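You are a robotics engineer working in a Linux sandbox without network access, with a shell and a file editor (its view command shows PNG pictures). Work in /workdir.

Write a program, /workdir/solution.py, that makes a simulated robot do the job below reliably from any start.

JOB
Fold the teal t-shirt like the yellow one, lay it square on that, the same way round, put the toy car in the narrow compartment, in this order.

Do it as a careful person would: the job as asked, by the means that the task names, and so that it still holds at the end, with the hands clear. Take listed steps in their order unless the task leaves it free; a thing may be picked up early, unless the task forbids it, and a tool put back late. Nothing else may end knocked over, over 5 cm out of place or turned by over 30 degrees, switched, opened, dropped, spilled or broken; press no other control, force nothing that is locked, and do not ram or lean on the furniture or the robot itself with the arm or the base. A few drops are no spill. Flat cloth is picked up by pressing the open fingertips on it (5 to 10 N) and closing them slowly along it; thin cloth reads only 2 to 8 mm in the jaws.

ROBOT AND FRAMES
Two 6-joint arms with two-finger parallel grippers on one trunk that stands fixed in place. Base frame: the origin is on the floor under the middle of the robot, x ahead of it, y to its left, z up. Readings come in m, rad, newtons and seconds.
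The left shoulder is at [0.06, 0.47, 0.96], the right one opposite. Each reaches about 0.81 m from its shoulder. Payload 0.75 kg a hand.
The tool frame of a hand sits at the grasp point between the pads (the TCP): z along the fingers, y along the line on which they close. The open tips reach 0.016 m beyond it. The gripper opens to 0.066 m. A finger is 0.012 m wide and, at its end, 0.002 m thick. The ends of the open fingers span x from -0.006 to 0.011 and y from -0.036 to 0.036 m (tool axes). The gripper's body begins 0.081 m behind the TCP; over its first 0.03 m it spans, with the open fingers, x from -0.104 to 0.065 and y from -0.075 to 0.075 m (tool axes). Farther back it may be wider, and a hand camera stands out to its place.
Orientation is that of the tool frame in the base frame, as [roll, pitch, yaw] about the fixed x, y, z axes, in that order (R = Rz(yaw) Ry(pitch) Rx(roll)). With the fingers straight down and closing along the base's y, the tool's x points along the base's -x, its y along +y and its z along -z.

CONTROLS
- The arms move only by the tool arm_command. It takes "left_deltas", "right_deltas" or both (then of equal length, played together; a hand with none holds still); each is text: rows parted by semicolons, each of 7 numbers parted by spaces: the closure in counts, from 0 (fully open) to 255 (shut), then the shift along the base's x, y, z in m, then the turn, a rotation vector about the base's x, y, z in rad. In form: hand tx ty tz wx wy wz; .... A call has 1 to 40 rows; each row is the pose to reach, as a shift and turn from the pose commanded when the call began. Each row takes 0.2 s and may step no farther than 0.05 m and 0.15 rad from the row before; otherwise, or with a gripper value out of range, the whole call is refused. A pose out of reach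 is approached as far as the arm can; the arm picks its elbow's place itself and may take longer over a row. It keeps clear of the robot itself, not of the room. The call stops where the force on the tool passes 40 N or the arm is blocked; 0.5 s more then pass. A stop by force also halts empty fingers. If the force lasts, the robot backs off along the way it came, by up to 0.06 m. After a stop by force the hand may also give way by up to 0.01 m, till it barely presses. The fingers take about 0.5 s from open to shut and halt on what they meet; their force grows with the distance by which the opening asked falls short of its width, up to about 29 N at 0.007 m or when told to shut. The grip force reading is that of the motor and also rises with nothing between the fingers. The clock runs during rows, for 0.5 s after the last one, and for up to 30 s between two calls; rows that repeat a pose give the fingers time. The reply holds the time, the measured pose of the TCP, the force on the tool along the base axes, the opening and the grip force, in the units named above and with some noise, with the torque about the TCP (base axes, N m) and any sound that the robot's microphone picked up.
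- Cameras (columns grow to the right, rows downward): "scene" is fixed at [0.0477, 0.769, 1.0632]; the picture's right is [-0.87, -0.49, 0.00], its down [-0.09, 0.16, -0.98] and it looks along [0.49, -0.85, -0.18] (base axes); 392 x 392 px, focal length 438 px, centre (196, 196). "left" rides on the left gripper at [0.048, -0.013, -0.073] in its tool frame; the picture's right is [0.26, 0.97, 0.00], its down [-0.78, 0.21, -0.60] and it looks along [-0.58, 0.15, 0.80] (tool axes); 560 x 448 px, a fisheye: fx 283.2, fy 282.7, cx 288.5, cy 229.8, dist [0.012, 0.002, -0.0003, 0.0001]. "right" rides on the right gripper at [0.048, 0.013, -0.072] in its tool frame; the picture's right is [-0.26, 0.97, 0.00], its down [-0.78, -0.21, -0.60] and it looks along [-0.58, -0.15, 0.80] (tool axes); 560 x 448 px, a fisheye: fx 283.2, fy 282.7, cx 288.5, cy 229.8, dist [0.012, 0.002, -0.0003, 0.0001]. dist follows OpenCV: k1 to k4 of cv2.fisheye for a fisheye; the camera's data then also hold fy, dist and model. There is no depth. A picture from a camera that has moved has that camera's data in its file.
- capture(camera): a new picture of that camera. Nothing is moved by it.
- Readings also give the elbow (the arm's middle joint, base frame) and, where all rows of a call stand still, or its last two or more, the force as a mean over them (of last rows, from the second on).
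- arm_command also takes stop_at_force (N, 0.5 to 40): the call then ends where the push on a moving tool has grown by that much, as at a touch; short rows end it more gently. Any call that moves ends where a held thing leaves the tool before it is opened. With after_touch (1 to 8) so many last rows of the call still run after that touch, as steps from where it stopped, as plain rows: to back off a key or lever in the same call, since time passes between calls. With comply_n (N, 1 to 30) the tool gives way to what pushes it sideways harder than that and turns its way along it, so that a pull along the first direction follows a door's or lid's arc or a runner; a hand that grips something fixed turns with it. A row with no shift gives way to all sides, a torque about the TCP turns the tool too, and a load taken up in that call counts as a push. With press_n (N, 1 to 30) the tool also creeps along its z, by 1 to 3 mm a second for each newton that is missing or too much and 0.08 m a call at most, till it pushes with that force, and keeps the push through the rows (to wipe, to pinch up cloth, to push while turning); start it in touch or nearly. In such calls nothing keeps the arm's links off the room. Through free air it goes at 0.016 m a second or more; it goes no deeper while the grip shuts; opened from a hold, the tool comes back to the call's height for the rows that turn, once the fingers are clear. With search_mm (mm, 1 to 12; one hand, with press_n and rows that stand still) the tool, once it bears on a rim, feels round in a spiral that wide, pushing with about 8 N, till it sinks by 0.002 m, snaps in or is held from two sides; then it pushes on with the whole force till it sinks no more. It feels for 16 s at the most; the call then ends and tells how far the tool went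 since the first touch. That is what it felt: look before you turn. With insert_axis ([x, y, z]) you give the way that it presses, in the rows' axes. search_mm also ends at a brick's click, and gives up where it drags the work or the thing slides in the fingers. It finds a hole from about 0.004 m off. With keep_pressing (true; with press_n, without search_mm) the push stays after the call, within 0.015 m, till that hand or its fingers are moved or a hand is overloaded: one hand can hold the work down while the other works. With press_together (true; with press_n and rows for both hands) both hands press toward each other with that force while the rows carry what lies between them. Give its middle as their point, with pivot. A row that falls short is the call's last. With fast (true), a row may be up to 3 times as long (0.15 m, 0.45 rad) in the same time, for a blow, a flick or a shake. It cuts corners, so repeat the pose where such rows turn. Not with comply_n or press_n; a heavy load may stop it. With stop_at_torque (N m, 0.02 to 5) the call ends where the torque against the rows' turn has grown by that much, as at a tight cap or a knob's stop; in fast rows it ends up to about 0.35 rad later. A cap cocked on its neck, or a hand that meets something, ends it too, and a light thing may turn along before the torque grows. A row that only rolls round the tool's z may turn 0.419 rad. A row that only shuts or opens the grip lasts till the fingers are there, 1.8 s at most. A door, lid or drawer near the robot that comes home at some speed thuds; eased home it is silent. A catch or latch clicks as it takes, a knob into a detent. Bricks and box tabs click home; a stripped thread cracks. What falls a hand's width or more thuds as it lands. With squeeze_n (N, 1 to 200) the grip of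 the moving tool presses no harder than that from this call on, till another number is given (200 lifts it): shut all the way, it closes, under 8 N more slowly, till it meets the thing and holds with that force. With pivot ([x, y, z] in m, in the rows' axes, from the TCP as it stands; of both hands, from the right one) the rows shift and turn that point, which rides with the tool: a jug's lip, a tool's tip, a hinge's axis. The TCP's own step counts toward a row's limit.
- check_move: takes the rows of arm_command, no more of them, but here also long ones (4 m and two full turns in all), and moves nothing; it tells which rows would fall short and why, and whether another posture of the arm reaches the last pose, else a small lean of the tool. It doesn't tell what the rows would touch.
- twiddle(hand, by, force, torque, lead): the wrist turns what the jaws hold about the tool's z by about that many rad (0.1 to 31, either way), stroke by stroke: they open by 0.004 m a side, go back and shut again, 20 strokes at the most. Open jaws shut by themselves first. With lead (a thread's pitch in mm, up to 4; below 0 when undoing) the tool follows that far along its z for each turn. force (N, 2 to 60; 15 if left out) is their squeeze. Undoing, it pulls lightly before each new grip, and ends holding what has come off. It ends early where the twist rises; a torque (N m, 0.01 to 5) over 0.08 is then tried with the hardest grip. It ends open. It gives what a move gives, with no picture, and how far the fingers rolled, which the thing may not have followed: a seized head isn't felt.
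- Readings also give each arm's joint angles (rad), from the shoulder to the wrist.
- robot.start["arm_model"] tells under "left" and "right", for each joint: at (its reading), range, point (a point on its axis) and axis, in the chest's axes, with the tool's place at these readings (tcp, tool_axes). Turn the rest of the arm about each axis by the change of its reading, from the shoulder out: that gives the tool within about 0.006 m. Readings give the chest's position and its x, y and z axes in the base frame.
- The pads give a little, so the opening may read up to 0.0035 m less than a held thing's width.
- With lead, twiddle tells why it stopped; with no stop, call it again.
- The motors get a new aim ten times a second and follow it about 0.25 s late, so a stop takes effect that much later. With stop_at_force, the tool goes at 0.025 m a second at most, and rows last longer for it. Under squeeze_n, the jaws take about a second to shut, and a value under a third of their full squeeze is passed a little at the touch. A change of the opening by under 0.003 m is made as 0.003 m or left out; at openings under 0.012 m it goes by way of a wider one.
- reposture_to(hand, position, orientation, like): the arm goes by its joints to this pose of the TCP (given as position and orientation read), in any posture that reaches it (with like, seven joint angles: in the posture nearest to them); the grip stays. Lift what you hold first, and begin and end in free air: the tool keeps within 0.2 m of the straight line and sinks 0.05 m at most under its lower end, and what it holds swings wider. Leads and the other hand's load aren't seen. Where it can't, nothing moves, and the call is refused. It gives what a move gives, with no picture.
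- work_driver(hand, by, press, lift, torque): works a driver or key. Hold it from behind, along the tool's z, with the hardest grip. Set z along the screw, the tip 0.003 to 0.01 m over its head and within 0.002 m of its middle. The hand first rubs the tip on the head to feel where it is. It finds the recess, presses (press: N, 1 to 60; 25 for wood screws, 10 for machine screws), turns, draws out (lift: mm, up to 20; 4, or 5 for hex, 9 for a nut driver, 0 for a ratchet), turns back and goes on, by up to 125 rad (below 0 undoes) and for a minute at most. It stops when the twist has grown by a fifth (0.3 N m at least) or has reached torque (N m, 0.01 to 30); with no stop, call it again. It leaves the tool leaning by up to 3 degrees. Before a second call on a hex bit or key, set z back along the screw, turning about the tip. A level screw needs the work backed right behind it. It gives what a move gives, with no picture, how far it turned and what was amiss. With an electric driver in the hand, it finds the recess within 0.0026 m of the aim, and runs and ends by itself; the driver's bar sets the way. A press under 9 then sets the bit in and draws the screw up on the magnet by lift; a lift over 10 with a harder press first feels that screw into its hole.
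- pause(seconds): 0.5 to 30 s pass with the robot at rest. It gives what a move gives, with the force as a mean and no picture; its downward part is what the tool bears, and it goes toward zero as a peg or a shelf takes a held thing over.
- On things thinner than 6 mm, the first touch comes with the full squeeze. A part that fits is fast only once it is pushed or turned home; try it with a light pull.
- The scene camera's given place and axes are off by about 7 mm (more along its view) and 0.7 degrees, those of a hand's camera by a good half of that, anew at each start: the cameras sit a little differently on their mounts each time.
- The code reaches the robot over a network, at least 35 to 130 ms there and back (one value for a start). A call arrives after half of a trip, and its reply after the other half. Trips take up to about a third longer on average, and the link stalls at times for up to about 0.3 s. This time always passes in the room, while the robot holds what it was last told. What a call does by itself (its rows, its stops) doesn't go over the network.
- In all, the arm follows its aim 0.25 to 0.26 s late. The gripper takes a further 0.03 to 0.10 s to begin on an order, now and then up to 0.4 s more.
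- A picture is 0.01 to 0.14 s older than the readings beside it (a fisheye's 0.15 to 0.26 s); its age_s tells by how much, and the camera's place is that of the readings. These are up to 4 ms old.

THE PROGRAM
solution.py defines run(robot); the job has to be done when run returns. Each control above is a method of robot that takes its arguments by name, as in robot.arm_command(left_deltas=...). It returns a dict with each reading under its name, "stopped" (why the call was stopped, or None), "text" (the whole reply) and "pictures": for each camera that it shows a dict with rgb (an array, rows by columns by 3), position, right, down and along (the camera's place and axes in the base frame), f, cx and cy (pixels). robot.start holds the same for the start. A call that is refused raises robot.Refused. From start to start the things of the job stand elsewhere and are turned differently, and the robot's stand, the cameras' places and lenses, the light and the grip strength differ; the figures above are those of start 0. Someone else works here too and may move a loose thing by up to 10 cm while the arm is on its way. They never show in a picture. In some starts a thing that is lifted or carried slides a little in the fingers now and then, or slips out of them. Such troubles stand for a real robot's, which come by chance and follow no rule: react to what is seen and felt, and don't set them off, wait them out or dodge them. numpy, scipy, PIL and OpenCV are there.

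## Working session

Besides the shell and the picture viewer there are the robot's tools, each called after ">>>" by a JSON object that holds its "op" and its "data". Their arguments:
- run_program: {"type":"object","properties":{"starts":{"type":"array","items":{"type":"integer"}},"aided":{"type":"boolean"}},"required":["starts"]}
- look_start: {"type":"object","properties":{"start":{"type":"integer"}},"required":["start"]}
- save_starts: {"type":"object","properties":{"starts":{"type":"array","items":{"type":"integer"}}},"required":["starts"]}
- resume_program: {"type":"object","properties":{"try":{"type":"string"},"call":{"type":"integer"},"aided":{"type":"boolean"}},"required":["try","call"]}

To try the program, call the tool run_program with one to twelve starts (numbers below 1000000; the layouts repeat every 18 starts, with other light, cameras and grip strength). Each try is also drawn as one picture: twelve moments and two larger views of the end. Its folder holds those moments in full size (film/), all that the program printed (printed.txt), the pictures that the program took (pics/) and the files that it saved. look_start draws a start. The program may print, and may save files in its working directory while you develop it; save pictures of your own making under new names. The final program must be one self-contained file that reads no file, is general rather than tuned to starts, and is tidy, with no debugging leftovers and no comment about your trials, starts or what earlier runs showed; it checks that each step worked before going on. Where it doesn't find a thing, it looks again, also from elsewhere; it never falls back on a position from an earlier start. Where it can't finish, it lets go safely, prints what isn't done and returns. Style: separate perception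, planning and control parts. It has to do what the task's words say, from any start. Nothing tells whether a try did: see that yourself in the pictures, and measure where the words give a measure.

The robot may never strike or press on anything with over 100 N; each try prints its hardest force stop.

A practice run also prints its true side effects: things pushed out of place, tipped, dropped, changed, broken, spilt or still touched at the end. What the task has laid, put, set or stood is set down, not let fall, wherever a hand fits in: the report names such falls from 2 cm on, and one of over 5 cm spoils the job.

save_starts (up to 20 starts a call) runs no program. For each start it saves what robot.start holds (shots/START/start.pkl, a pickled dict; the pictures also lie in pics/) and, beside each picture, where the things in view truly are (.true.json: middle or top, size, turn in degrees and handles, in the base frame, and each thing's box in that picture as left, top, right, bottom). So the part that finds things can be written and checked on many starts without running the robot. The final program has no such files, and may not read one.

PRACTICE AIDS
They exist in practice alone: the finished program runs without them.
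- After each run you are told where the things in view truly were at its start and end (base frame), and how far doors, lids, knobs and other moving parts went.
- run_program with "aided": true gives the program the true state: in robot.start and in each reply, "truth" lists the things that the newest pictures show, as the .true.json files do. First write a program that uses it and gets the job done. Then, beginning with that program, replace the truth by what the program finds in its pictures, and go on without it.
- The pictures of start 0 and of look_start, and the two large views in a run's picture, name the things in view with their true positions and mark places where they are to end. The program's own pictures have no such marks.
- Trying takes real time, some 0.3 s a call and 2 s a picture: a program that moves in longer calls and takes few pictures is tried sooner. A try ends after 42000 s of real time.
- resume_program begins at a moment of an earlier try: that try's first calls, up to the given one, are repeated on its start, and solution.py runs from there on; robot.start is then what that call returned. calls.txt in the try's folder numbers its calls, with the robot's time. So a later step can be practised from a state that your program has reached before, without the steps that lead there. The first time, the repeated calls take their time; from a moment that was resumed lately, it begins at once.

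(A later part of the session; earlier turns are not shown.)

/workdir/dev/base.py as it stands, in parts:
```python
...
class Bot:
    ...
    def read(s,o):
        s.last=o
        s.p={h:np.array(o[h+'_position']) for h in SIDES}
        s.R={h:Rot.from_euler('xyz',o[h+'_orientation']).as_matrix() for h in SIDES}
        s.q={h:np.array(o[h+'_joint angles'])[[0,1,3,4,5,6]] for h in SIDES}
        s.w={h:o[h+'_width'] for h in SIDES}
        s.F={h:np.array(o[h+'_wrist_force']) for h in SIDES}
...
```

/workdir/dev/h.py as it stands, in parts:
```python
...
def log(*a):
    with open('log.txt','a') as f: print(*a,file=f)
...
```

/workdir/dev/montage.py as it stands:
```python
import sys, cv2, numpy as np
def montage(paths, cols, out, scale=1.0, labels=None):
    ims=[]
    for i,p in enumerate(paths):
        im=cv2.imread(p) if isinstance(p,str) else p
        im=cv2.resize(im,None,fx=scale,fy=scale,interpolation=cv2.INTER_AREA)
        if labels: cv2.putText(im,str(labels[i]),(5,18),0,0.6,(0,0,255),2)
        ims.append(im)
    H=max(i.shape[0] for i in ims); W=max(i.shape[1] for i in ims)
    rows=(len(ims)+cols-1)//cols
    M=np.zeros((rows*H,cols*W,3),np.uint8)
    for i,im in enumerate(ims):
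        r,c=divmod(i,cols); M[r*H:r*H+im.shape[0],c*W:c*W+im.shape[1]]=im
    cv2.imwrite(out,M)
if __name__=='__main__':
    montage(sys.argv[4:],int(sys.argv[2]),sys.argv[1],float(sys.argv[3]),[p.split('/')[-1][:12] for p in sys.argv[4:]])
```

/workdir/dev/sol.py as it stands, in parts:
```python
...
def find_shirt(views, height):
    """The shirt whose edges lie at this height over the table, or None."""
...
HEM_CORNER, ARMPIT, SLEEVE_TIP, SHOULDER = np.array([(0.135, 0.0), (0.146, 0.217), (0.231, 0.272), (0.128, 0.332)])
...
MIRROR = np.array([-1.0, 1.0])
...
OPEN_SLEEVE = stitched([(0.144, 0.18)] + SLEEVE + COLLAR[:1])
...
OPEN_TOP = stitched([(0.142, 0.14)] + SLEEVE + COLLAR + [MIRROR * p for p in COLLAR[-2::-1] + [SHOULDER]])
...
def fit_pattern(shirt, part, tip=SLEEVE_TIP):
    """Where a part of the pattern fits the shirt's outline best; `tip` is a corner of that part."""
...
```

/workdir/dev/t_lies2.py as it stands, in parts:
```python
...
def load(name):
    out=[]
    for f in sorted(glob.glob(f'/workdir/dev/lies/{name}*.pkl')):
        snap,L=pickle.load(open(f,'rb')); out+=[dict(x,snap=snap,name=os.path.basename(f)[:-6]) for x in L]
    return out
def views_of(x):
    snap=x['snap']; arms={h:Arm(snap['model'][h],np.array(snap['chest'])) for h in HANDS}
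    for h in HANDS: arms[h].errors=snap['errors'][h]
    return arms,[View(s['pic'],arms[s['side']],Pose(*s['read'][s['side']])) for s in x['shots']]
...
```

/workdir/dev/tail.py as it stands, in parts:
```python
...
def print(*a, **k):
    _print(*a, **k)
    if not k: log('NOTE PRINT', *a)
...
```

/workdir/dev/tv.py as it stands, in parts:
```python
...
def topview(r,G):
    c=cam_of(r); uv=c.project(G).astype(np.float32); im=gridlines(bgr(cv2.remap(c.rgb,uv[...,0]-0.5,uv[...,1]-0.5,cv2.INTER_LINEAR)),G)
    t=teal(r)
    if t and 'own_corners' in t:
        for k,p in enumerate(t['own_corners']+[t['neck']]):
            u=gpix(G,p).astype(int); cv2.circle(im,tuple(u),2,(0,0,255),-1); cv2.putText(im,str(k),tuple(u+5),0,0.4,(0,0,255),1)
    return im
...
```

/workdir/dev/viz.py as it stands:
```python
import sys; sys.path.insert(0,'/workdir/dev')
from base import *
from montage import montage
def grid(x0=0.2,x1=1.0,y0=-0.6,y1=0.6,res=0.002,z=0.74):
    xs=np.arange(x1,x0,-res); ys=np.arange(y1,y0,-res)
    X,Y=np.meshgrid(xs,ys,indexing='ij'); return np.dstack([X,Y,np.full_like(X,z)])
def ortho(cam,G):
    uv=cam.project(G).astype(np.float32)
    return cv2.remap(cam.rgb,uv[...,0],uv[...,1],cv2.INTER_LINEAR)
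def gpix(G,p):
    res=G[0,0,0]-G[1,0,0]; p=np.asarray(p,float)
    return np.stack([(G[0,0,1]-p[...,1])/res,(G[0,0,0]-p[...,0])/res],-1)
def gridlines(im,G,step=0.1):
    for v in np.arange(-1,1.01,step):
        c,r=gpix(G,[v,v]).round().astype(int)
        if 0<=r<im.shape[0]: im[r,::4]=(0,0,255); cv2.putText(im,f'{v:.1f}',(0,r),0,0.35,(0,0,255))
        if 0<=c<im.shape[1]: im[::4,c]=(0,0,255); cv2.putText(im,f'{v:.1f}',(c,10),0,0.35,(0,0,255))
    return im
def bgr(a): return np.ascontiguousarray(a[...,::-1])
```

```bash
cd /workdir/dev; cat t_tab.py; python3 t_tab.py 059_ | cut -c1-210; cat t_lies2.py | head -40
```

```text
from t_lies2 import *
L=load(sys.argv[1])
last=None; flat=[]
for i,x in enumerate(L):
    if x['name']!=last: print(); print(x['name'].split('start')[1],end=': '); last=x['name']
    Hs=[np.array(h) for h in x['hang'] if np.array(h)[:,2].max()>1.1]
    if not Hs: print(f'{i}:-',end=' | '); continue
    H=Hs[-1]; r=[(w,p) for h,(w,p) in x['shut'] if h=='right' and p[2]>0.84]
    k=H[:,2].argmax(); lo=np.argsort(H[:,2])[:2]
    held=''.join(str(np.linalg.norm(H-p,axis=1).argmin()) if w>0.0007 else 'x' for w,p in r)
    m=(x['msg'] or ['OK'])[0]; m=([t for t in ('lie open','front','held up','lost','fall open','practice','reach','OK','not seen','caught') if t in m] or [m])[0]
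    print(f"{i}:L{k}({(1.335-H[k,2])*100:.0f}) {lo[0]}{lo[1]}+{(H[lo[1],2]-H[lo[0],2])*100:.0f} R{held}/{len(x['ends'])} {m}",end=' | ')
    if m=='OK' and i+1<len(L) and L[i+1]['name']==x['name']: flat.append(i+1)
print('\nafter OK:',','.join(map(str,flat)))

87: 0:- | 1:L4(1) 12+11 R/1 fall open | 2:L3(-0) 10+7 R1/1 lie open | 3:L4(1) 10+6 R1/2 OK | 4:L4(4) 01+5 R0/2 lie open | 5:L3(2) 12+1 Rxx1/3 OK | 6:L3(4) 12+0 R/1 fall open | 7:L2(4) 03+1 R3/1 lie open | 8:L0(
88: 12:L3(0) 12+2 R1/1 practice | 13:L2(-1) 03+2 R0/1 OK | 14:L2(1) 03+7 R0/1 OK | 15:L2(6) 03+9 R0/1 lie open | 16:L0(-3) 24+7 Rxxx2/4 lie open | 17:L3(-0) 12+3 R1/1 OK | 18:L4(5) 10+5 R1/1 lost | 19:L2(10) 30
89: 24:L3(1) 12+1 R1/1 practice | 25:L0(-2) 24+2 R2/1 lie open | 26:L4(2) 10+0 R1/1 lie open | 27:L2(0) 03+1 Rxx0/3 OK | 28:L2(0) 03+4 R0/1 OK | 29:L2(7) 03+7 R0/1 lie open | 30:L4(1) 01+5 Rx0/2 OK | 31:L3(-1) 
90: 32:L3(1) 12+2 R1/1 practice | 33:L1(-1) 34+8 R3/1 lie open | 34:L1(10) 34+4 Rxx3/3 lie open | 35:L2(-0) 34+20 R3/2 lie open | 36:L3(-1) 12+2 Rxx1/5 OK | 37:- | 38:L4(-1) 10+4 R1/1 lie open | 39:L2(-1) 03+2 
91: 41:L3(0) 12+2 R1/1 practice | 42:L2(-0) 30+2 R3/2 lie open | 43:L0(-1) 24+5 Rx2/3 lost | 
92: 44:L3(1) 12+2 R1/1 OK | 45:L3(-1) 12+5 R1/1 OK | 46:L3(3) 12+7 R1/1 OK | 47:L4(6) 10+7 R1/1 lie open | 48:L1(-1) 34+6 Rxx3/3 lost | 49:L1(-1) 34+7 Rxx3/3 lost | 50:L4(4) 01+6 R/1 fall open | 51:L4(9) 03+2 R
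93: 57:L3(0) 12+2 R1/1 OK | 
94: 58:L3(1) 12+2 R1/1 OK | 59:L1(2) 34+2 R4/2 lost | 60:L1(16) 30+4 R3/2 lie open | 61:L0(-2) 24+7 R2/2 lie open | 62:L2(-0) 03+5 R0/1 OK | 63:L2(3) 03+7 R0/1 lost | 64:L0(-1) 24+6 R2/2 lie open | 65:L2(4) 03+
95: 69:L3(0) 12+2 R1/1 OK | 
96: 70:L3(1) 12+2 R1/1 OK | 71:L3(-0) 12+3 R1/1 OK | 
97: 72:L3(0) 12+2 R1/1 practice | 73:L1(-1) 34+6 Rx3/2 lie open | 74:L2(-2) 03+5 R0/1 OK | 75:L2(-1) 03+2 R0/1 OK | 76:L2(2) 03+7 R0/1 OK | 77:L4(4) 01+6 R0/1 lie open | 78:L0(9) 43+6 R4/1 lie open | 79:L4(-1) 
98: 85:L3(1) 12+2 R1/1 practice | 86:L3(2) 21+1 Rxxxxx/5 caught | 87:L4(0) 10+7 R1/1 lie open | 88:L2(-1) 03+1 R0/1 OK | 89:L2(-1) 03+5 R0/1 OK | 90:L2(8) 03+6 R0/1 lie open | 91:L1(3) 34+4 R3/1 lie open | 92:L
after OK: 4,6,10,11,14,15,18,22,28,29,31,37,40,45,46,47,53,55,56,59,63,66,67,71,75,76,77,89,90
"""python3 t_lies2.py cols N name [from to]: gallery of condensed looks"""
from h import *
import tv
from viz import grid,gpix
def load(name):
    out=[]
    for f in sorted(glob.glob(f'/workdir/dev/lies/{name}*.pkl')):
        snap,L=pickle.load(open(f,'rb')); out+=[dict(x,snap=snap,name=os.path.basename(f)[:-6]) for x in L]
    return out
def views_of(x):
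    snap=x['snap']; arms={h:Arm(snap['model'][h],np.array(snap['chest'])) for h in HANDS}
    for h in HANDS: arms[h].errors=snap['errors'][h]
    return arms,[View(s['pic'],arms[s['side']],Pose(*s['read'][s['side']])) for s in x['shots']]
if __name__=='__main__':
    N=int(sys.argv[2]); L=load(sys.argv[3]); a,b=(int(v) for v in sys.argv[4:6]) if len(sys.argv)>5 else (0,99); ims=[];lab=[]
    G=grid(0.24,0.76,-0.09,0.43,0.52/N,0.745)
    for i,x in ([(int(k),L[int(k)]) for k in sys.argv[4].split(',')] if len(sys.argv)==5 else list(enumerate(L))[a:b]):
        im=tv.topview(x['shots'][0],G)[:N,:N].copy()
        for h,(w,p) in x['shut'][:1]: cv2.circle(im,tuple(int(v) for v in gpix(G,p)),7,(0,255,255),2)
        held=''
        r=[p for h,(w,p) in x['shut'] if h=='right']
        if r and x['hang']: dd=np.linalg.norm(np.array(x['hang'][-1])-r[-1],axis=1); held=f'R{dd.argmin()}({dd.min()*100:.0f})'
        ims.append(im); lab.append(f"{i} {held}")
        if len(sys.argv)!=5: print(i,x['name'],x['shut'][:1],x['ends'][-1:],held,[m[18:60] for m in x['msg']], x['hang'] and np.round(np.array(x['hang'][-1])[:,2],2))
    montage(ims,int(sys.argv[1]),'/workdir/dev/t.png',1,lab)
```

```bash
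cd /workdir/dev; cat t_lies.py | head -40; python3 t_lies2.py 5 318 059_ 12,24,44,45,46,3,5,17,36,31,13,14,27,28,62,74,75,76,88,89
```

```text
"""python3 t_lies.py RUN_startS ... : condense each spread step's look into dev/lies/RUN.pkl (two shots a step)"""
from h import *
import re, tv
os.makedirs('lies', exist_ok=True)
for run in sys.argv[1:]:
  for p in sorted(glob.glob(f'/workdir/runs/{run}*')):
    name=os.path.basename(p); L=open(p+'/log.txt').read().split('NOTE STEP '); S=pickle.load(open(p+'/log.pkl','rb')); snap=pickle.load(open(p+'/snaps.pkl','rb'))[-1]; out=[]
    for part in L[1:]:
        if not part.startswith('spread'): continue
        m=[x for x in re.finditer(r'find_shirt n=(\d+) shot=(\d+)',part.split('corner_to_lift')[0])]
        if not m: continue
        last=int(m[-1][2]); first=last-int(m[-1][1])+1
        shut=[(x[1],eval(x[2])) for x in re.finditer(r"SHUT \{'(\w+)': (\(.*\))\}",part)]
        ends=re.findall(r'hanging_ends \((.*), array',part); hang=re.findall(r'shot \d+ right (\[\[.*\]\]) (\[.*\])',part)
        out.append(dict(ids=(first,last),shots=[S[i] for i in range(first,min(first+2,last+1))],shut=shut,ends=[eval(e) for e in ends],hang=[eval(a)+[eval(b)] for a,b in hang],msg=re.findall(r'PRINT (.*)',part)))
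    for k in range(0,len(out),16): pickle.dump((snap,out[k:k+16]),open(f'lies/{name}_{k//16}.pkl','wb'))
    print(name,len(out))
```

View /workdir/dev/t.png

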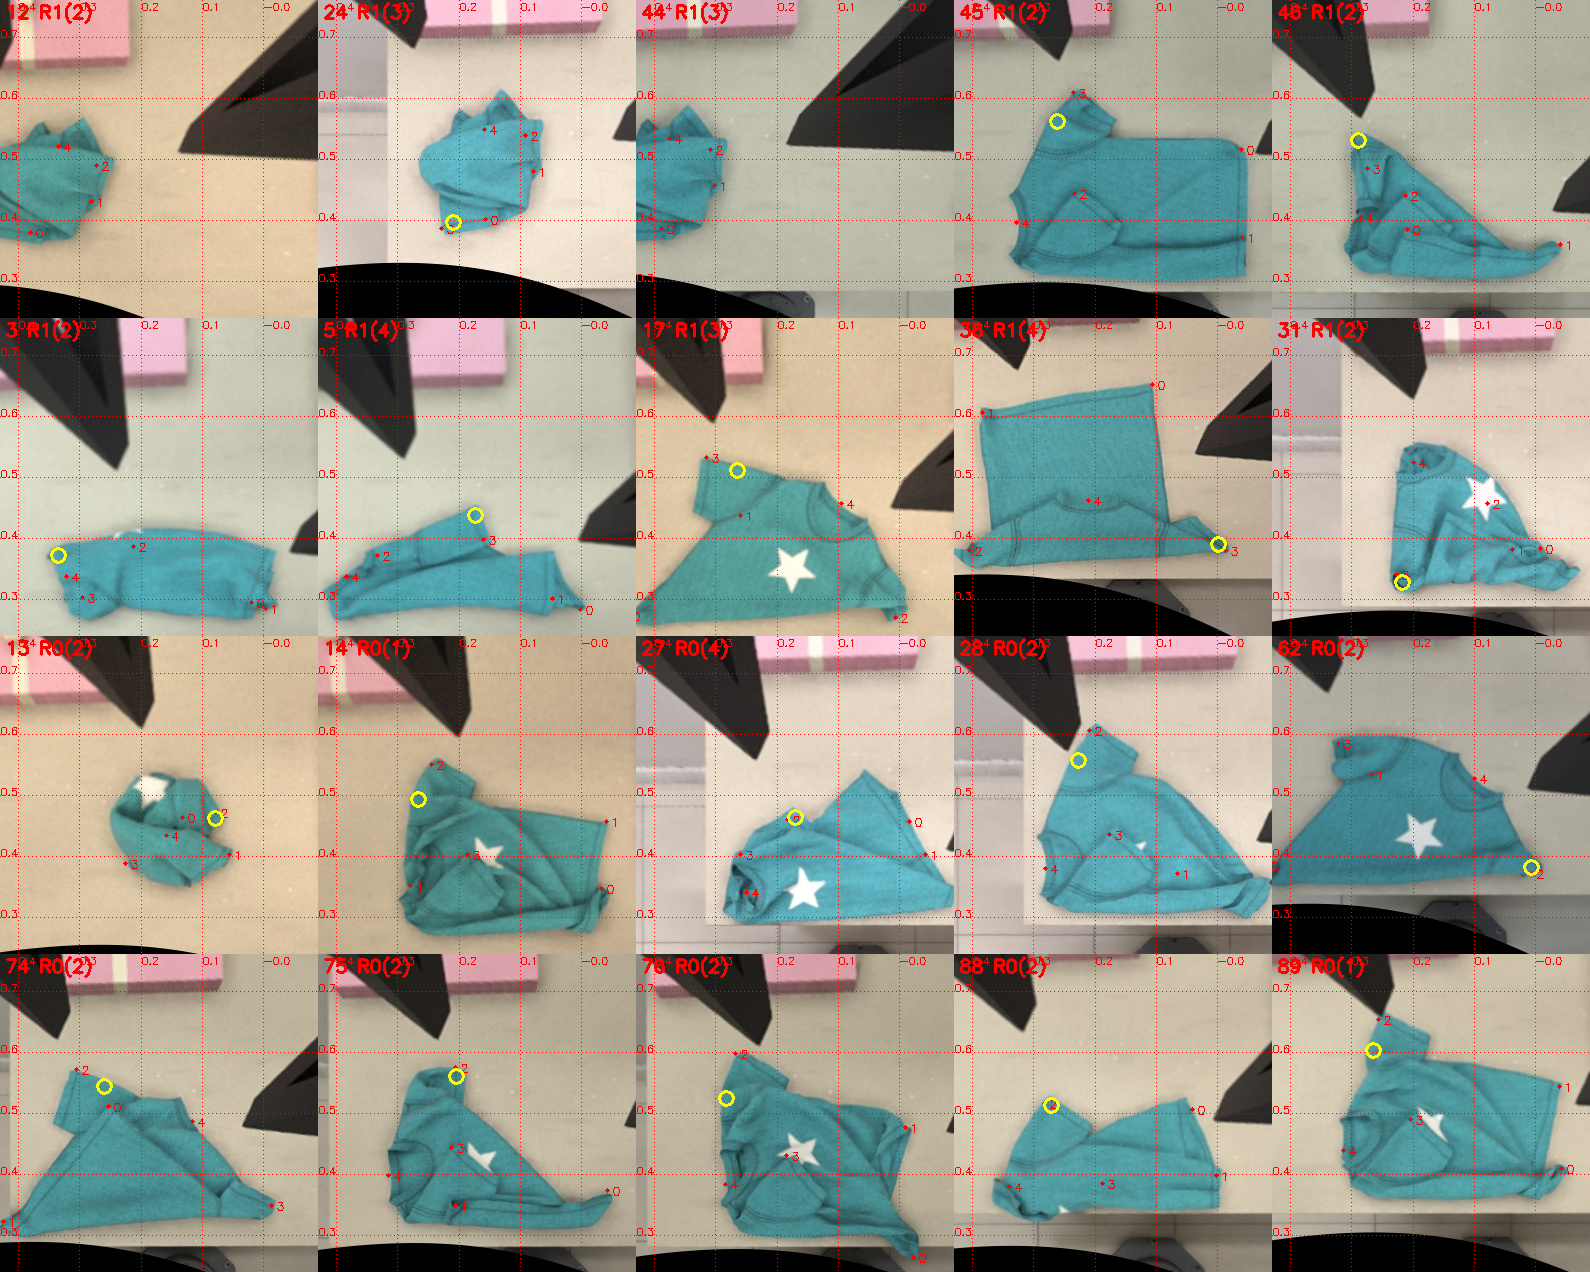

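```bash
cd /workdir/dev; cat > t_pair.py <<'E'
"""python3 t_pair.py RUNPREFIX : condense (diagonal lie | lie at fold_side) pairs -> pairs/PREFIX.pkl ; python3 t_pair.py PREFIX cols N from to : gallery"""
from h import *
import re, tv
from viz import grid,gpix
os.makedirs('pairs',exist_ok=True)
if len(sys.argv)==2:
    out=[]; N=400; G=grid(0.24,0.76,-0.09,0.43,0.52/N,0.745)
    for p in sorted(glob.glob(f'/workdir/runs/{sys.argv[1]}*')):
        L=open(p+'/log.txt').read().split('NOTE STEP '); S=pickle.load(open(p+'/log.pkl','rb'))
        for a,b in zip(L[1:],L[2:]):
            if ' turn_over ' not in a and not (a.startswith('spread') and b.startswith('fold_side')): continue
            m=list(re.finditer(r'find_shirt n=(\d+) shot=(\d+)',a)); n=re.search(r'find_shirt n=(\d+) shot=(\d+)',b)
            if not m or not n: continue
            shut=[(x[1],eval(x[2])) for x in re.finditer(r"SHUT \{'(\w+)': (\(.*\))\}",a)]
            i0=int(m[-1][2])-int(m[-1][1])+1; i1=int(n[2])
            if i1>=len(S): continue
            ims=[tv.topview(S[i],G)[:N,:N].copy() for i in (i0,i1)]
            l=[x for h,x in shut if h=='left'][-1]; r=[x for h,x in shut if h=='right'][-1]
            cv2.circle(ims[0],tuple(int(v) for v in gpix(G,l[1])),7,(0,255,255),2)
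            out.append((ims,f"{p.split('start')[1]} {a[:4]} L{l[0]*1000:.1f} R{r[0]*1000:.1f}",(re.findall(r'anew: (.*)',b) or ['ok'])[0][-14:]))
    pickle.dump(out,open(f'pairs/{sys.argv[1]}.pkl','wb')); print(len(out))
else:
    out=pickle.load(open(f'pairs/{sys.argv[1]}.pkl','rb')); cols,N,a,b=map(int,sys.argv[2:6]); ims=[];lab=[]
    for k,(im,l0,l1) in list(enumerate(out))[a:b]: ims+=[cv2.resize(x,(N,N),interpolation=cv2.INTER_AREA) for x in im]; lab+=[f'{k}:{l0}',l1]
    montage(ims,cols,'/workdir/dev/t.png',1,lab)
E
python3 t_pair.py 059_ && python3 t_pair.py 059_ 6 265 0 18
```

```text
37
```

View /workdir/dev/t.png

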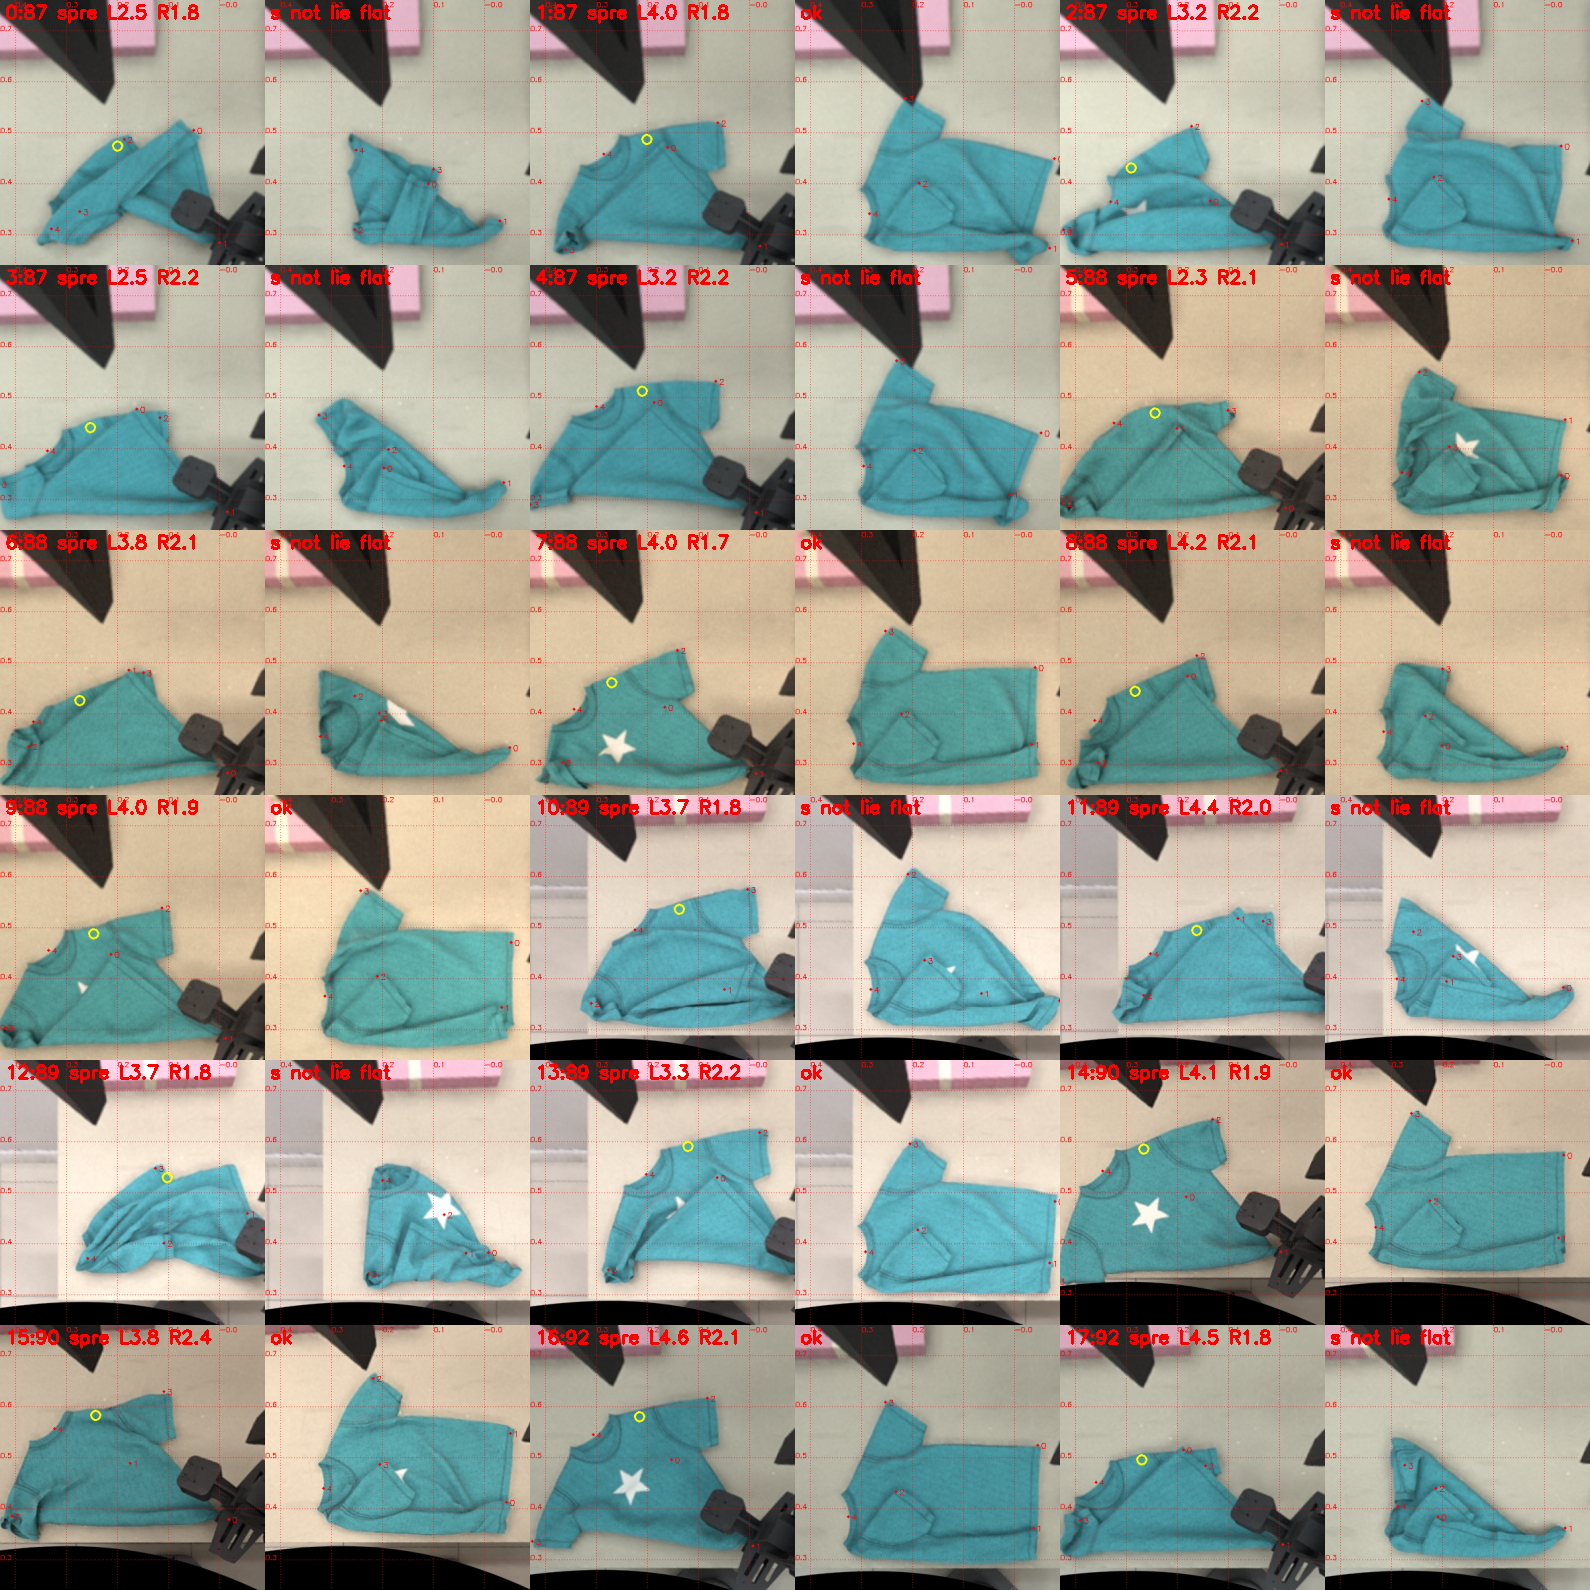

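```bash
cd /workdir/dev; python3 t_tab.py 059_ | tr '|' '\n' | grep -E ":L[01]\(" | awk '{printf "%s; ",$0}'; echo; cat > t_os.py <<'E'
from t_lies2 import *
L=load(sys.argv[1])
for i in map(int,sys.argv[2].split(',')):
    arms,V=views_of(L[i]); s=find_shirt(V,0.004)
    print(i,[round(fit_pattern(s,P*side,SLEEVE_TIP*side).fit,2) for side in (MIRROR,np.ones(2)) for P in (OPEN_SLEEVE,OPEN_TOP)])
E
python3 t_os.py 059_ 9,17,26,34,35,61,62,65,74,79,92,21,52,81,83;  python3 t_lies2.py 5 318 059_ 9,17,26,34,35,61,62,65,74,79,92,21,52,81,83
```

```text
 8:L0(-3) 24+7 Rx2/3 lie open ;  16:L0(-3) 24+7 Rxxx2/4 lie open ;  20:L0(-2) 24+6 R2/2 lie open ;  25:L0(-2) 24+2 R2/1 lie open ;  33:L1(-1) 34+8 R3/1 lie open ;  34:L1(10) 34+4 Rxx3/3 lie open ;  43:L0(-1) 24+5 Rx2/3 lost ;  48:L1(-1) 34+6 Rxx3/3 lost ;  49:L1(-1) 34+7 Rxx3/3 lost ;  53:L1(-2) 34+8 Rxx3/3 lie open ;  59:L1(2) 34+2 R4/2 lost ;  60:L1(16) 30+4 R3/2 lie open ;  61:L0(-2) 24+7 R2/2 lie open ;  64:L0(-1) 24+6 R2/2 lie open ;  73:L1(-1) 34+6 Rx3/2 lie open ;  78:L0(9) 43+6 R4/1 lie open ;  80:L1(3) 34+6 Rx3/2 lie open ;  82:L1(-1) 34+10 R3/1 lie open ;  83:L1(6) 34+10 R3/1 lie open ;  84:L1(2) 34+10 R3/1 lie open ;  91:L1(3) 34+4 R3/1 lie open ; 
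9 [1.0, 0.95, 0.87, 0.81]
17 [1.0, 1.0, 0.68, 0.78]
26 [0.87, 0.6, 0.92, 0.53]
34 [0.87, 0.79, 0.94, 0.71]
35 [0.89, 0.67, 0.9, 0.69]
61 [0.9, 0.68, 0.89, 0.73]
62 [0.89, 0.9, 0.87, 0.86]
65 [0.92, 0.86, 0.87, 0.83]
74 [1.0, 0.93, 0.81, 0.79]
79 [0.9, 0.61, 0.94, 0.78]
92 [0.98, 1.0, 0.83, 0.86]
21 [1.0, 0.99, 0.86, 0.77]
52 [0.78, 0.49, 0.89, 0.45]
81 [0.92, 0.62, 0.86, 0.57]
83 [0.87, 0.62, 0.94, 0.69]
```

View /workdir/dev/t.png

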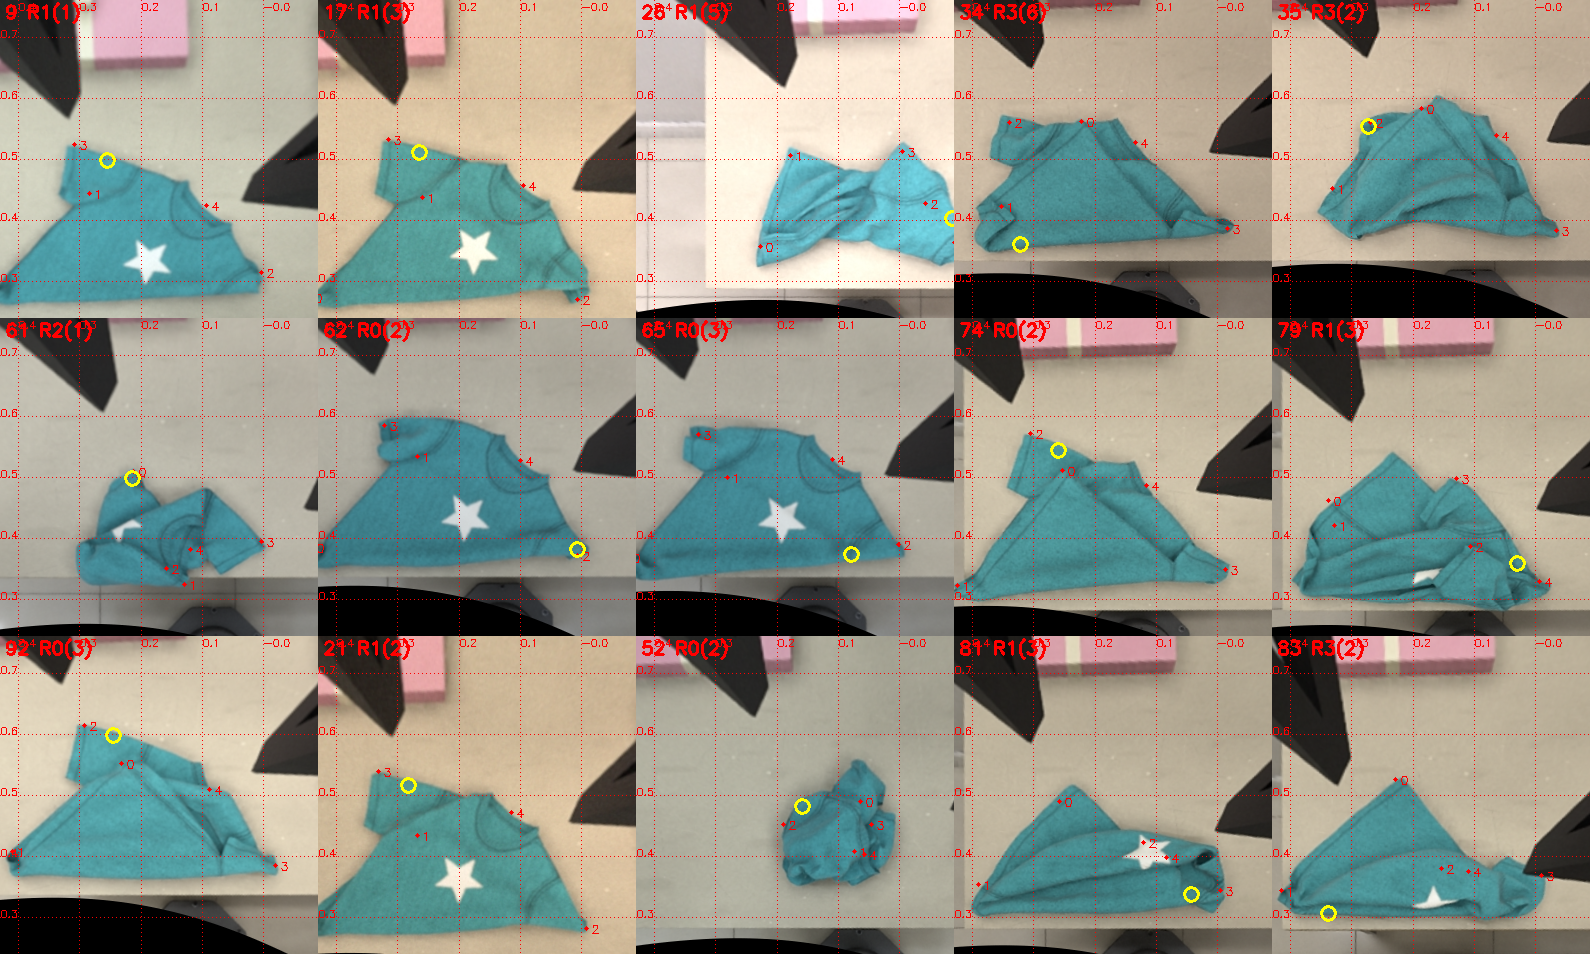

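```bash
cd /workdir/dev; python3 - <<'E'
import glob,re
k=0
for p in sorted(glob.glob('/workdir/runs/059_*')):
    L=open(p+'/log.txt').read().split('NOTE STEP ')
    for a,b in zip(L[1:],L[2:]):
        if ' turn_over ' not in a and not (a.startswith('spread') and b.startswith('fold_side')): continue
        if not re.search(r'find_shirt n=(\d+) shot=(\d+)',b): continue
        print(k,p[-2:],re.findall(r'fit=(\S+)',a)[-1:],b[:9],re.findall(r'fit_pattern (.*)',b)[:1],re.findall(r'folded_edge (.*)',b)[:1],re.findall(r'star=(\S+)',b)[-1:]); k+=1
E
python3 t_pair.py 059_ 6 265 18 36
```

```text
0 87 ['0.84'] fold_side ['[0.633 0.185] 118 fit=0.53'] [] ['None']
1 87 ['0.95'] fold_side ['[ 0.326 -0.055] -4 fit=0.80'] ['[90 79 60 64 65 66 68 69 70 71 72 74 75 74 70 67]'] ['None']
2 87 ['0.82'] fold_side ['[ 0.337 -0.046] 0 fit=0.72'] [] ['None']
3 87 ['0.78'] fold_side ['[0.625 0.177] 113 fit=0.49'] [] ['None']
4 87 ['1.00'] fold_side ['[ 0.311 -0.018] -8 fit=0.74'] [] ['None']
5 88 ['0.81'] fold_side ['[ 0.325 -0.028] -2 fit=0.77'] [] ['[0.4049']
6 88 ['0.79'] fold_side ['[0.632 0.248] 117 fit=0.42'] [] ['None']
7 88 ['1.00'] fold_side ['[ 0.354 -0.044] 3 fit=1.00'] ['[78 79 82 84 84 85 83 82 82 81 79 77 74 73 70 69]'] ['None']
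8 88 ['0.93'] fold_side ['[0.196 0.091] -30 fit=0.53'] [] ['None']
9 88 ['1.00'] fold_side ['[ 0.357 -0.053] 2 fit=0.99'] ['[75 79 82 81 82 82 84 84 83 82 81 79 76 75 72 70]'] ['None']
10 89 ['1.00'] fold_side ['[ 0.363 -0.055] -5 fit=0.51'] [] ['None']
11 89 ['0.79'] fold_side ['[0.665 0.144] 126 fit=0.55'] [] ['None']
12 89 ['0.75'] fold_side ['[0.677 0.17 ] 119 fit=0.50'] [] ['None']
13 89 ['0.91'] fold_side ['[ 0.368 -0.068] -2 fit=1.00'] ['[65 66 66 67 68 70 68 69 67 66 67 68 70 70 73 73]'] ['None']
14 90 ['1.00'] fold_side ['[ 0.443 -0.031] 3 fit=0.97'] ['[83 86 88 88 89 87 86 85 84 83 81 78 77 74 71 69]'] ['None']
15 90 ['1.00'] fold_side ['[ 0.433 -0.048] -0 fit=1.00'] ['[81 79 80 80 83 84 84 84 84 83 83 81 80 79 78 75]'] ['None']
16 92 ['1.00'] fold_side ['[ 0.388 -0.04 ] 2 fit=0.98'] ['[89 90 91 91 92 91 91 88 87 84 82 81 78 76 73 74]'] ['None']
17 92 ['0.79'] fold_side ['[0.663 0.216] 114 fit=0.52'] [] ['None']
18 92 ['0.75'] fold_side ['[0.658 0.235] 119 fit=0.50'] [] ['None']
19 92 ['0.75'] fold_side ['[0.653 0.192] 119 fit=0.47'] [] ['None']
20 92 ['0.84'] fold_side ['[0.246 0.104] -38 fit=0.49'] [] ['None']
21 92 ['0.85'] fold_side ['[ 0.369 -0.018] -7 fit=0.80'] [] ['[0.4401']
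22 92 ['0.79'] fold_side ['[0.232 0.019] -11 fit=0.43'] [] ['None']
23 93 ['1.00'] fold_side ['[ 0.336 -0.053] -2 fit=1.00'] ['[82 85 88 88 89 89 88 87 85 84 82 81 79 78 76 73]'] ['None']
24 94 ['1.00'] fold_side ['[ 0.423 -0.054] -4 fit=0.98'] ['[75 80 82 84 85 86 85 84 85 85 86 85 83 83 82 80]'] ['None']
25 94 ['0.84'] fold_side ['[0.313 0.042] -18 fit=0.35'] [] ['[0.477']
26 94 ['0.71'] fold_side ['[0.707 0.173] 111 fit=0.53'] [] ['[0.4947']
27 94 ['0.81'] fold_side ['[0.3  0.02] -14 fit=0.47'] [] ['None']
28 95 ['1.00'] fold_side ['[ 0.339 -0.042] 0 fit=0.98'] ['[79 80 84 84 83 82 80 78 78 76 76 74 73 71 69 67]'] ['None']
29 96 ['1.00'] fold_side ['[ 0.344 -0.044] 1 fit=0.98'] ['[73 75 77 78 78 77 77 76 74 74 73 73 72 72 72 69]'] ['None']
30 96 ['0.73'] fold_side ['[ 0.39  -0.051] 7 fit=0.99'] ['[101 103 104 103 102 102 102  99  97  95  93  88  84  80  75  73]'] ['None']
31 97 ['0.86'] fold_side ['[0.257 0.081] -29 fit=0.45'] [] ['[0.4292']
32 97 ['0.99'] fold_side ['[ 0.367 -0.01 ] -3 fit=0.62'] [] ['[0.4395']
33 97 ['0.80'] fold_side ['[0.439 0.308] -177 fit=0.41'] [] ['None']
34 98 ['1.00'] fold_side ['[ 0.427 -0.026] -2 fit=0.77'] [] ['[0.485']
35 98 ['0.80'] fold_side ['[0.511 0.314] -179 fit=0.57'] [] ['None']
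36 98 ['0.93'] fold_side ['[ 0.436 -0.042] 0 fit=0.90'] [] ['[0.4818']
```

View /workdir/dev/t.png

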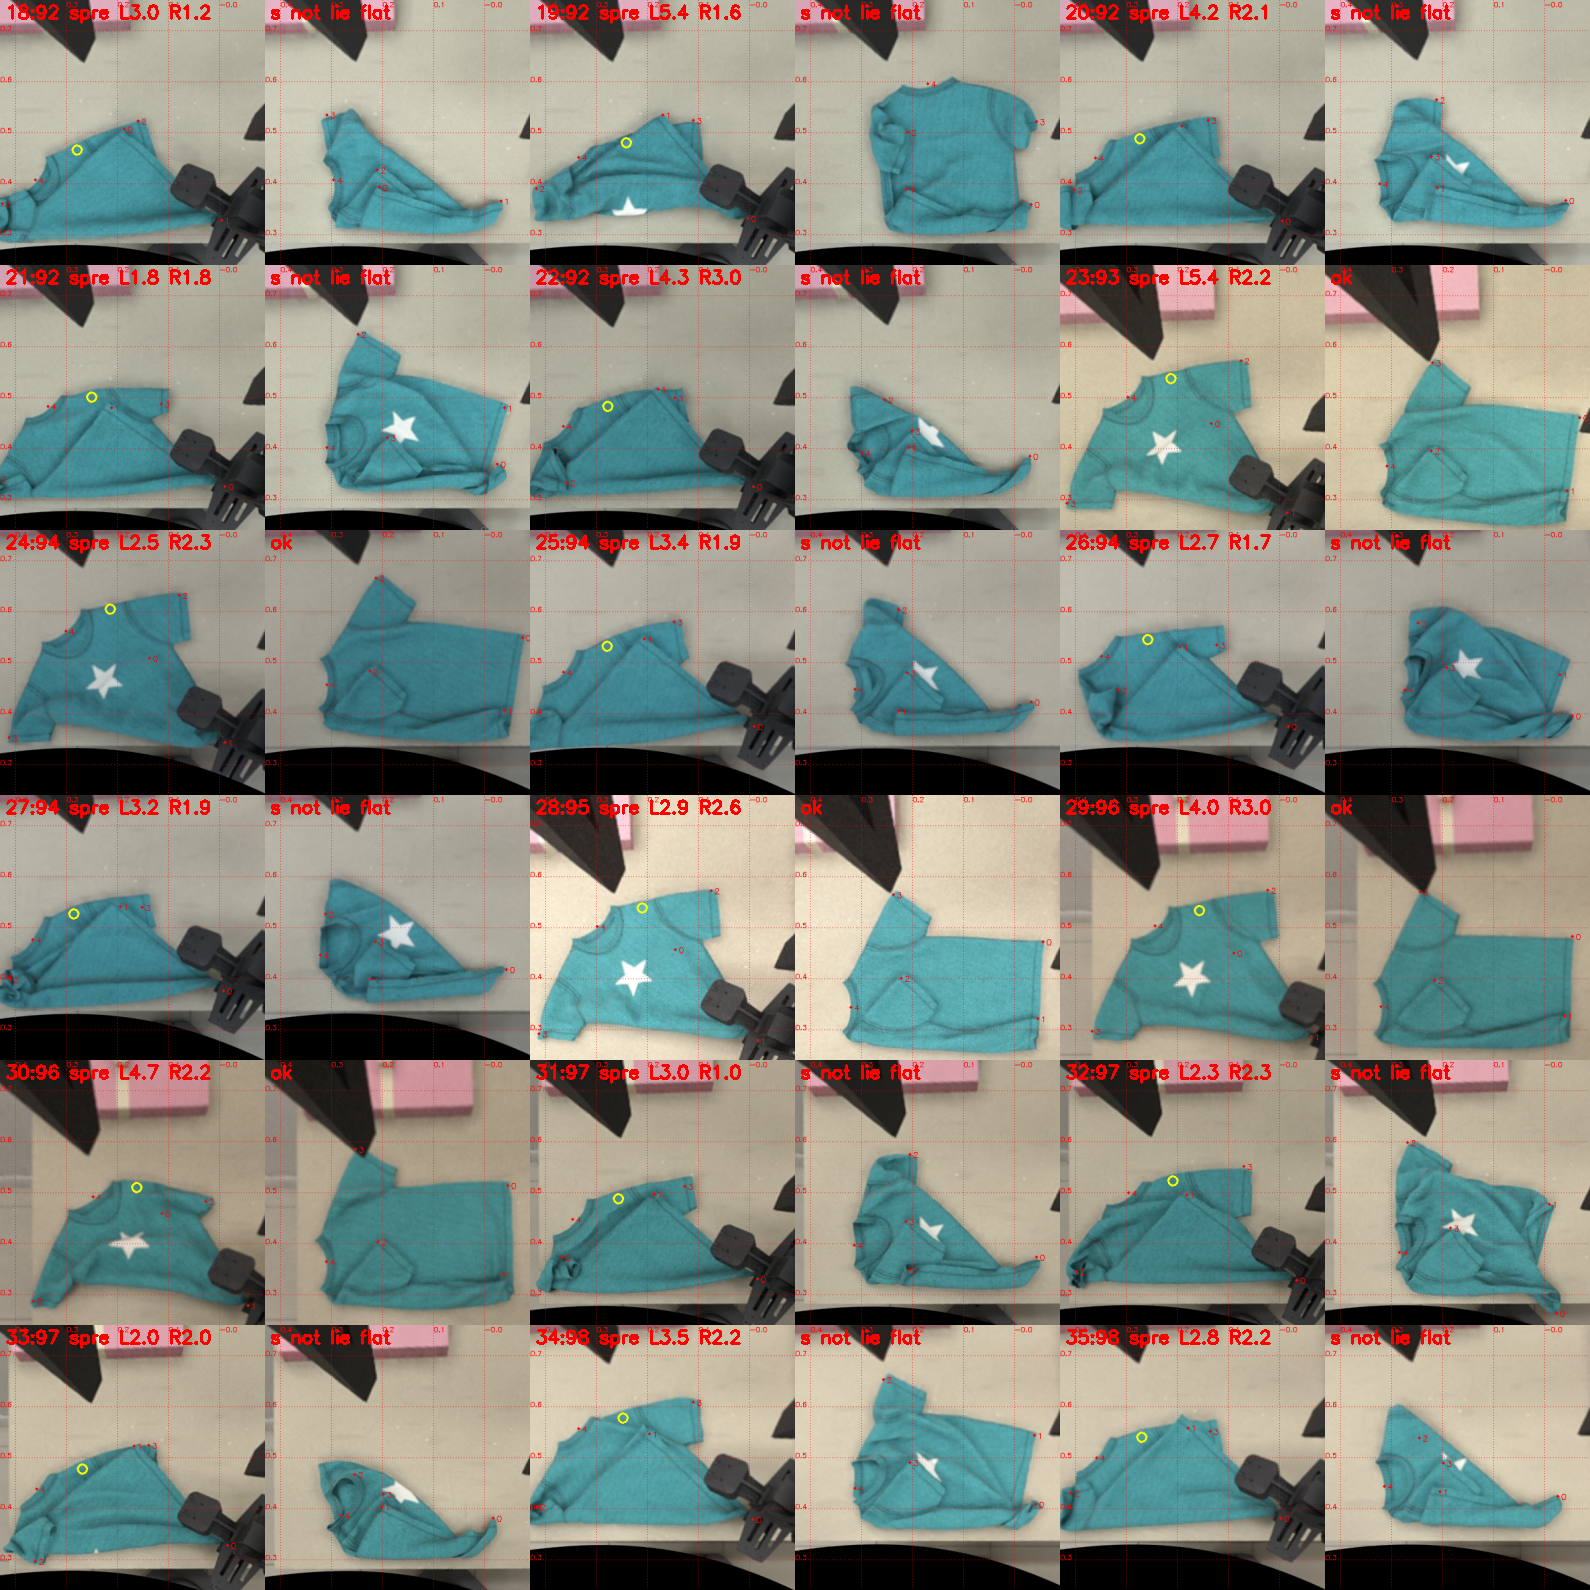

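```bash
cd /workdir/dev; python3 - <<'E'
import glob,re,os
import numpy as np
for p in sorted(glob.glob('/workdir/runs/05[2356]_*')):
    if not os.path.exists(p+'/log.txt'): continue
    L=open(p+'/log.txt').read().split('NOTE STEP ')
    o=[]
    for a,b in zip(L[1:],L[2:]):
        if b.startswith('fold_side'):
            fe=re.findall(r'folded_edge \[(.*)\]',b)
            o.append((re.findall(r'fit=(\S+)',a)[-1:],re.findall(r'fit=(\S+)',b)[:1],fe and int(np.median(np.array(fe[0].split(),int)))))
    print(p[-11:],str(o[:3]).replace("'",'').replace('[','').replace(']',''),end=' | ')
E
echo; grep -n "fold_side after" -A22 ../runs/059_start98/log.txt | tail -50 | grep -v "^.*  #" | cut -c1-200
```

```text
052_start13 (1.00, 0.95, 93) | 052_start18 (1.00, 0.87, 85) | 052_start19 (1.00, 0.84, 66) | /052_start2 (1.00, 0.89, 90) | 052_start21 (1.00, 1.00, 82) | 052_start23 (1.00, 0.97, 77) | 052_start28 (1.00, 0.98, 76) | /052_start6 (0.99, 0.95, 86) | 053_start36 (1.00, 0.98, 67) | 053_start37 (1.00, 1.00, 86) | 053_start38 (1.00, 0.95, 80) | 053_start39 (0.99, 1.00, 85) | 053_start40 (1.00, 0.95, 76) | 053_start41 (1.00, 1.00, 76) | 053_start43 (1.00, 0.86, 66) | 053_start44 (1.00, 0.98, 94) | 053_start45 (1.00, 0.97, 76) | 053_start46 (1.00, 0.98, 76) | 053_start48 (1.00, 0.98, 84) | 053_start51 (0.97, 0.88, 72) | 055_start56 (1.00, 1.00, 82) | 055_start58  | 055_start60 (1.00, 0.97, 76) | 055_start61 (1.00, 1.00, 84) | 055_start63 (1.00, 1.00, 72) | 055_start64 (1.00, 1.00, 83) | 055_start65 (1.00, 0.99, 80) | 055_start67 (0.98, 0.95, 80) | 055_start68 (1.00, 0.94, 90) | 055_start69 (1.00, 1.00, 73) | 055_start70 (1.00, 1.00, 76) | 055_start71 (0.95, 1.00, 88) | 056_start72  | 056_start73  | 056_start74 (1.00, 0.92, 73) | 056_start76  | 056_start77 (0.96, 0.95, 82) |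 056_start78 (1.00, 0.99, 80), (0.99, 0.55, 29) | 056_start79 (1.00, 0.97, 86), (0.97, 0.81, 80), (0.86, 0.45, 0) | 056_start80 (1.00, 1.00, 78) | 056_start81 (1.00, 1.00, 66) | 056_start83 (1.00, 1.00, 83) | 056_start85 (1.00, 0.95, 77) | 056_start86 (0.97, 1.00, 80) | 
--
482:NOTE STEP fold_side after call 392 t=737.5 real=4097
485-  shot 84 left [[0.414, -0.048, 0.753], [0.548, -0.048, 0.742], [0.66, 0.249, 0.745], [0.494, 0.209, 0.748]] [0.43, 0.318, 0.744] 0.776
486-NOTE find_shirt n=1 shot=84 c=[0.468 0.13 ] yaw=-21 size=[0.293 0.38 ] star=[0.4822 0.1676] whole=True
488-  shot 85 left [[0.414, -0.048, 0.753], [0.548, -0.048, 0.742], [0.66, 0.249, 0.745], [0.494, 0.209, 0.748]] [0.43, 0.318, 0.744] 0.776
489-NOTE find_shirt n=2 shot=85 c=[0.468 0.13 ] yaw=-21 size=[0.292 0.38 ] star=[0.4818 0.167 ] whole=True
490-NOTE fit_pattern [ 0.436 -0.042] 0 fit=0.90
494-NOTE SHUT {'right': (0.0035, [0.553, -0.029, 0.747])}
498-NOTE SHUT {'left': (0.0034, [0.526, 0.289, 0.742])}
--
506:NOTE STEP fold_side after call 410 t=778.4 real=4300
509-  shot 86 left [[0.566, -0.075, 0.742], [0.405, -0.049, 0.746], [0.485, 0.209, 0.757], [0.65, 0.219, 0.745]] [0.44, 0.298, 0.742] 0.769
510-NOTE find_shirt n=1 shot=86 c=[0.503 0.118] yaw=0 size=[0.305 0.383] star=None whole=False
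512-  shot 87 left [[0.566, -0.075, 0.742], [0.405, -0.049, 0.746], [0.485, 0.209, 0.757], [0.65, 0.219, 0.745]] [0.44, 0.298, 0.742] 0.769
513-NOTE find_shirt n=2 shot=87 c=[0.503 0.118] yaw=-0 size=[0.306 0.384] star=None whole=True
514-NOTE fit_pattern [ 0.443 -0.069] 3 fit=1.00
515-NOTE folded_edge [82 83 84 83 84 83 84 83 82 82 81 79 77 76 74 71]
519-NOTE SHUT {'left': (0.0028, [0.631, 0.21, 0.743])}
523-NOTE SHUT {'right': (0.002, [0.563, -0.052, 0.747])}
```

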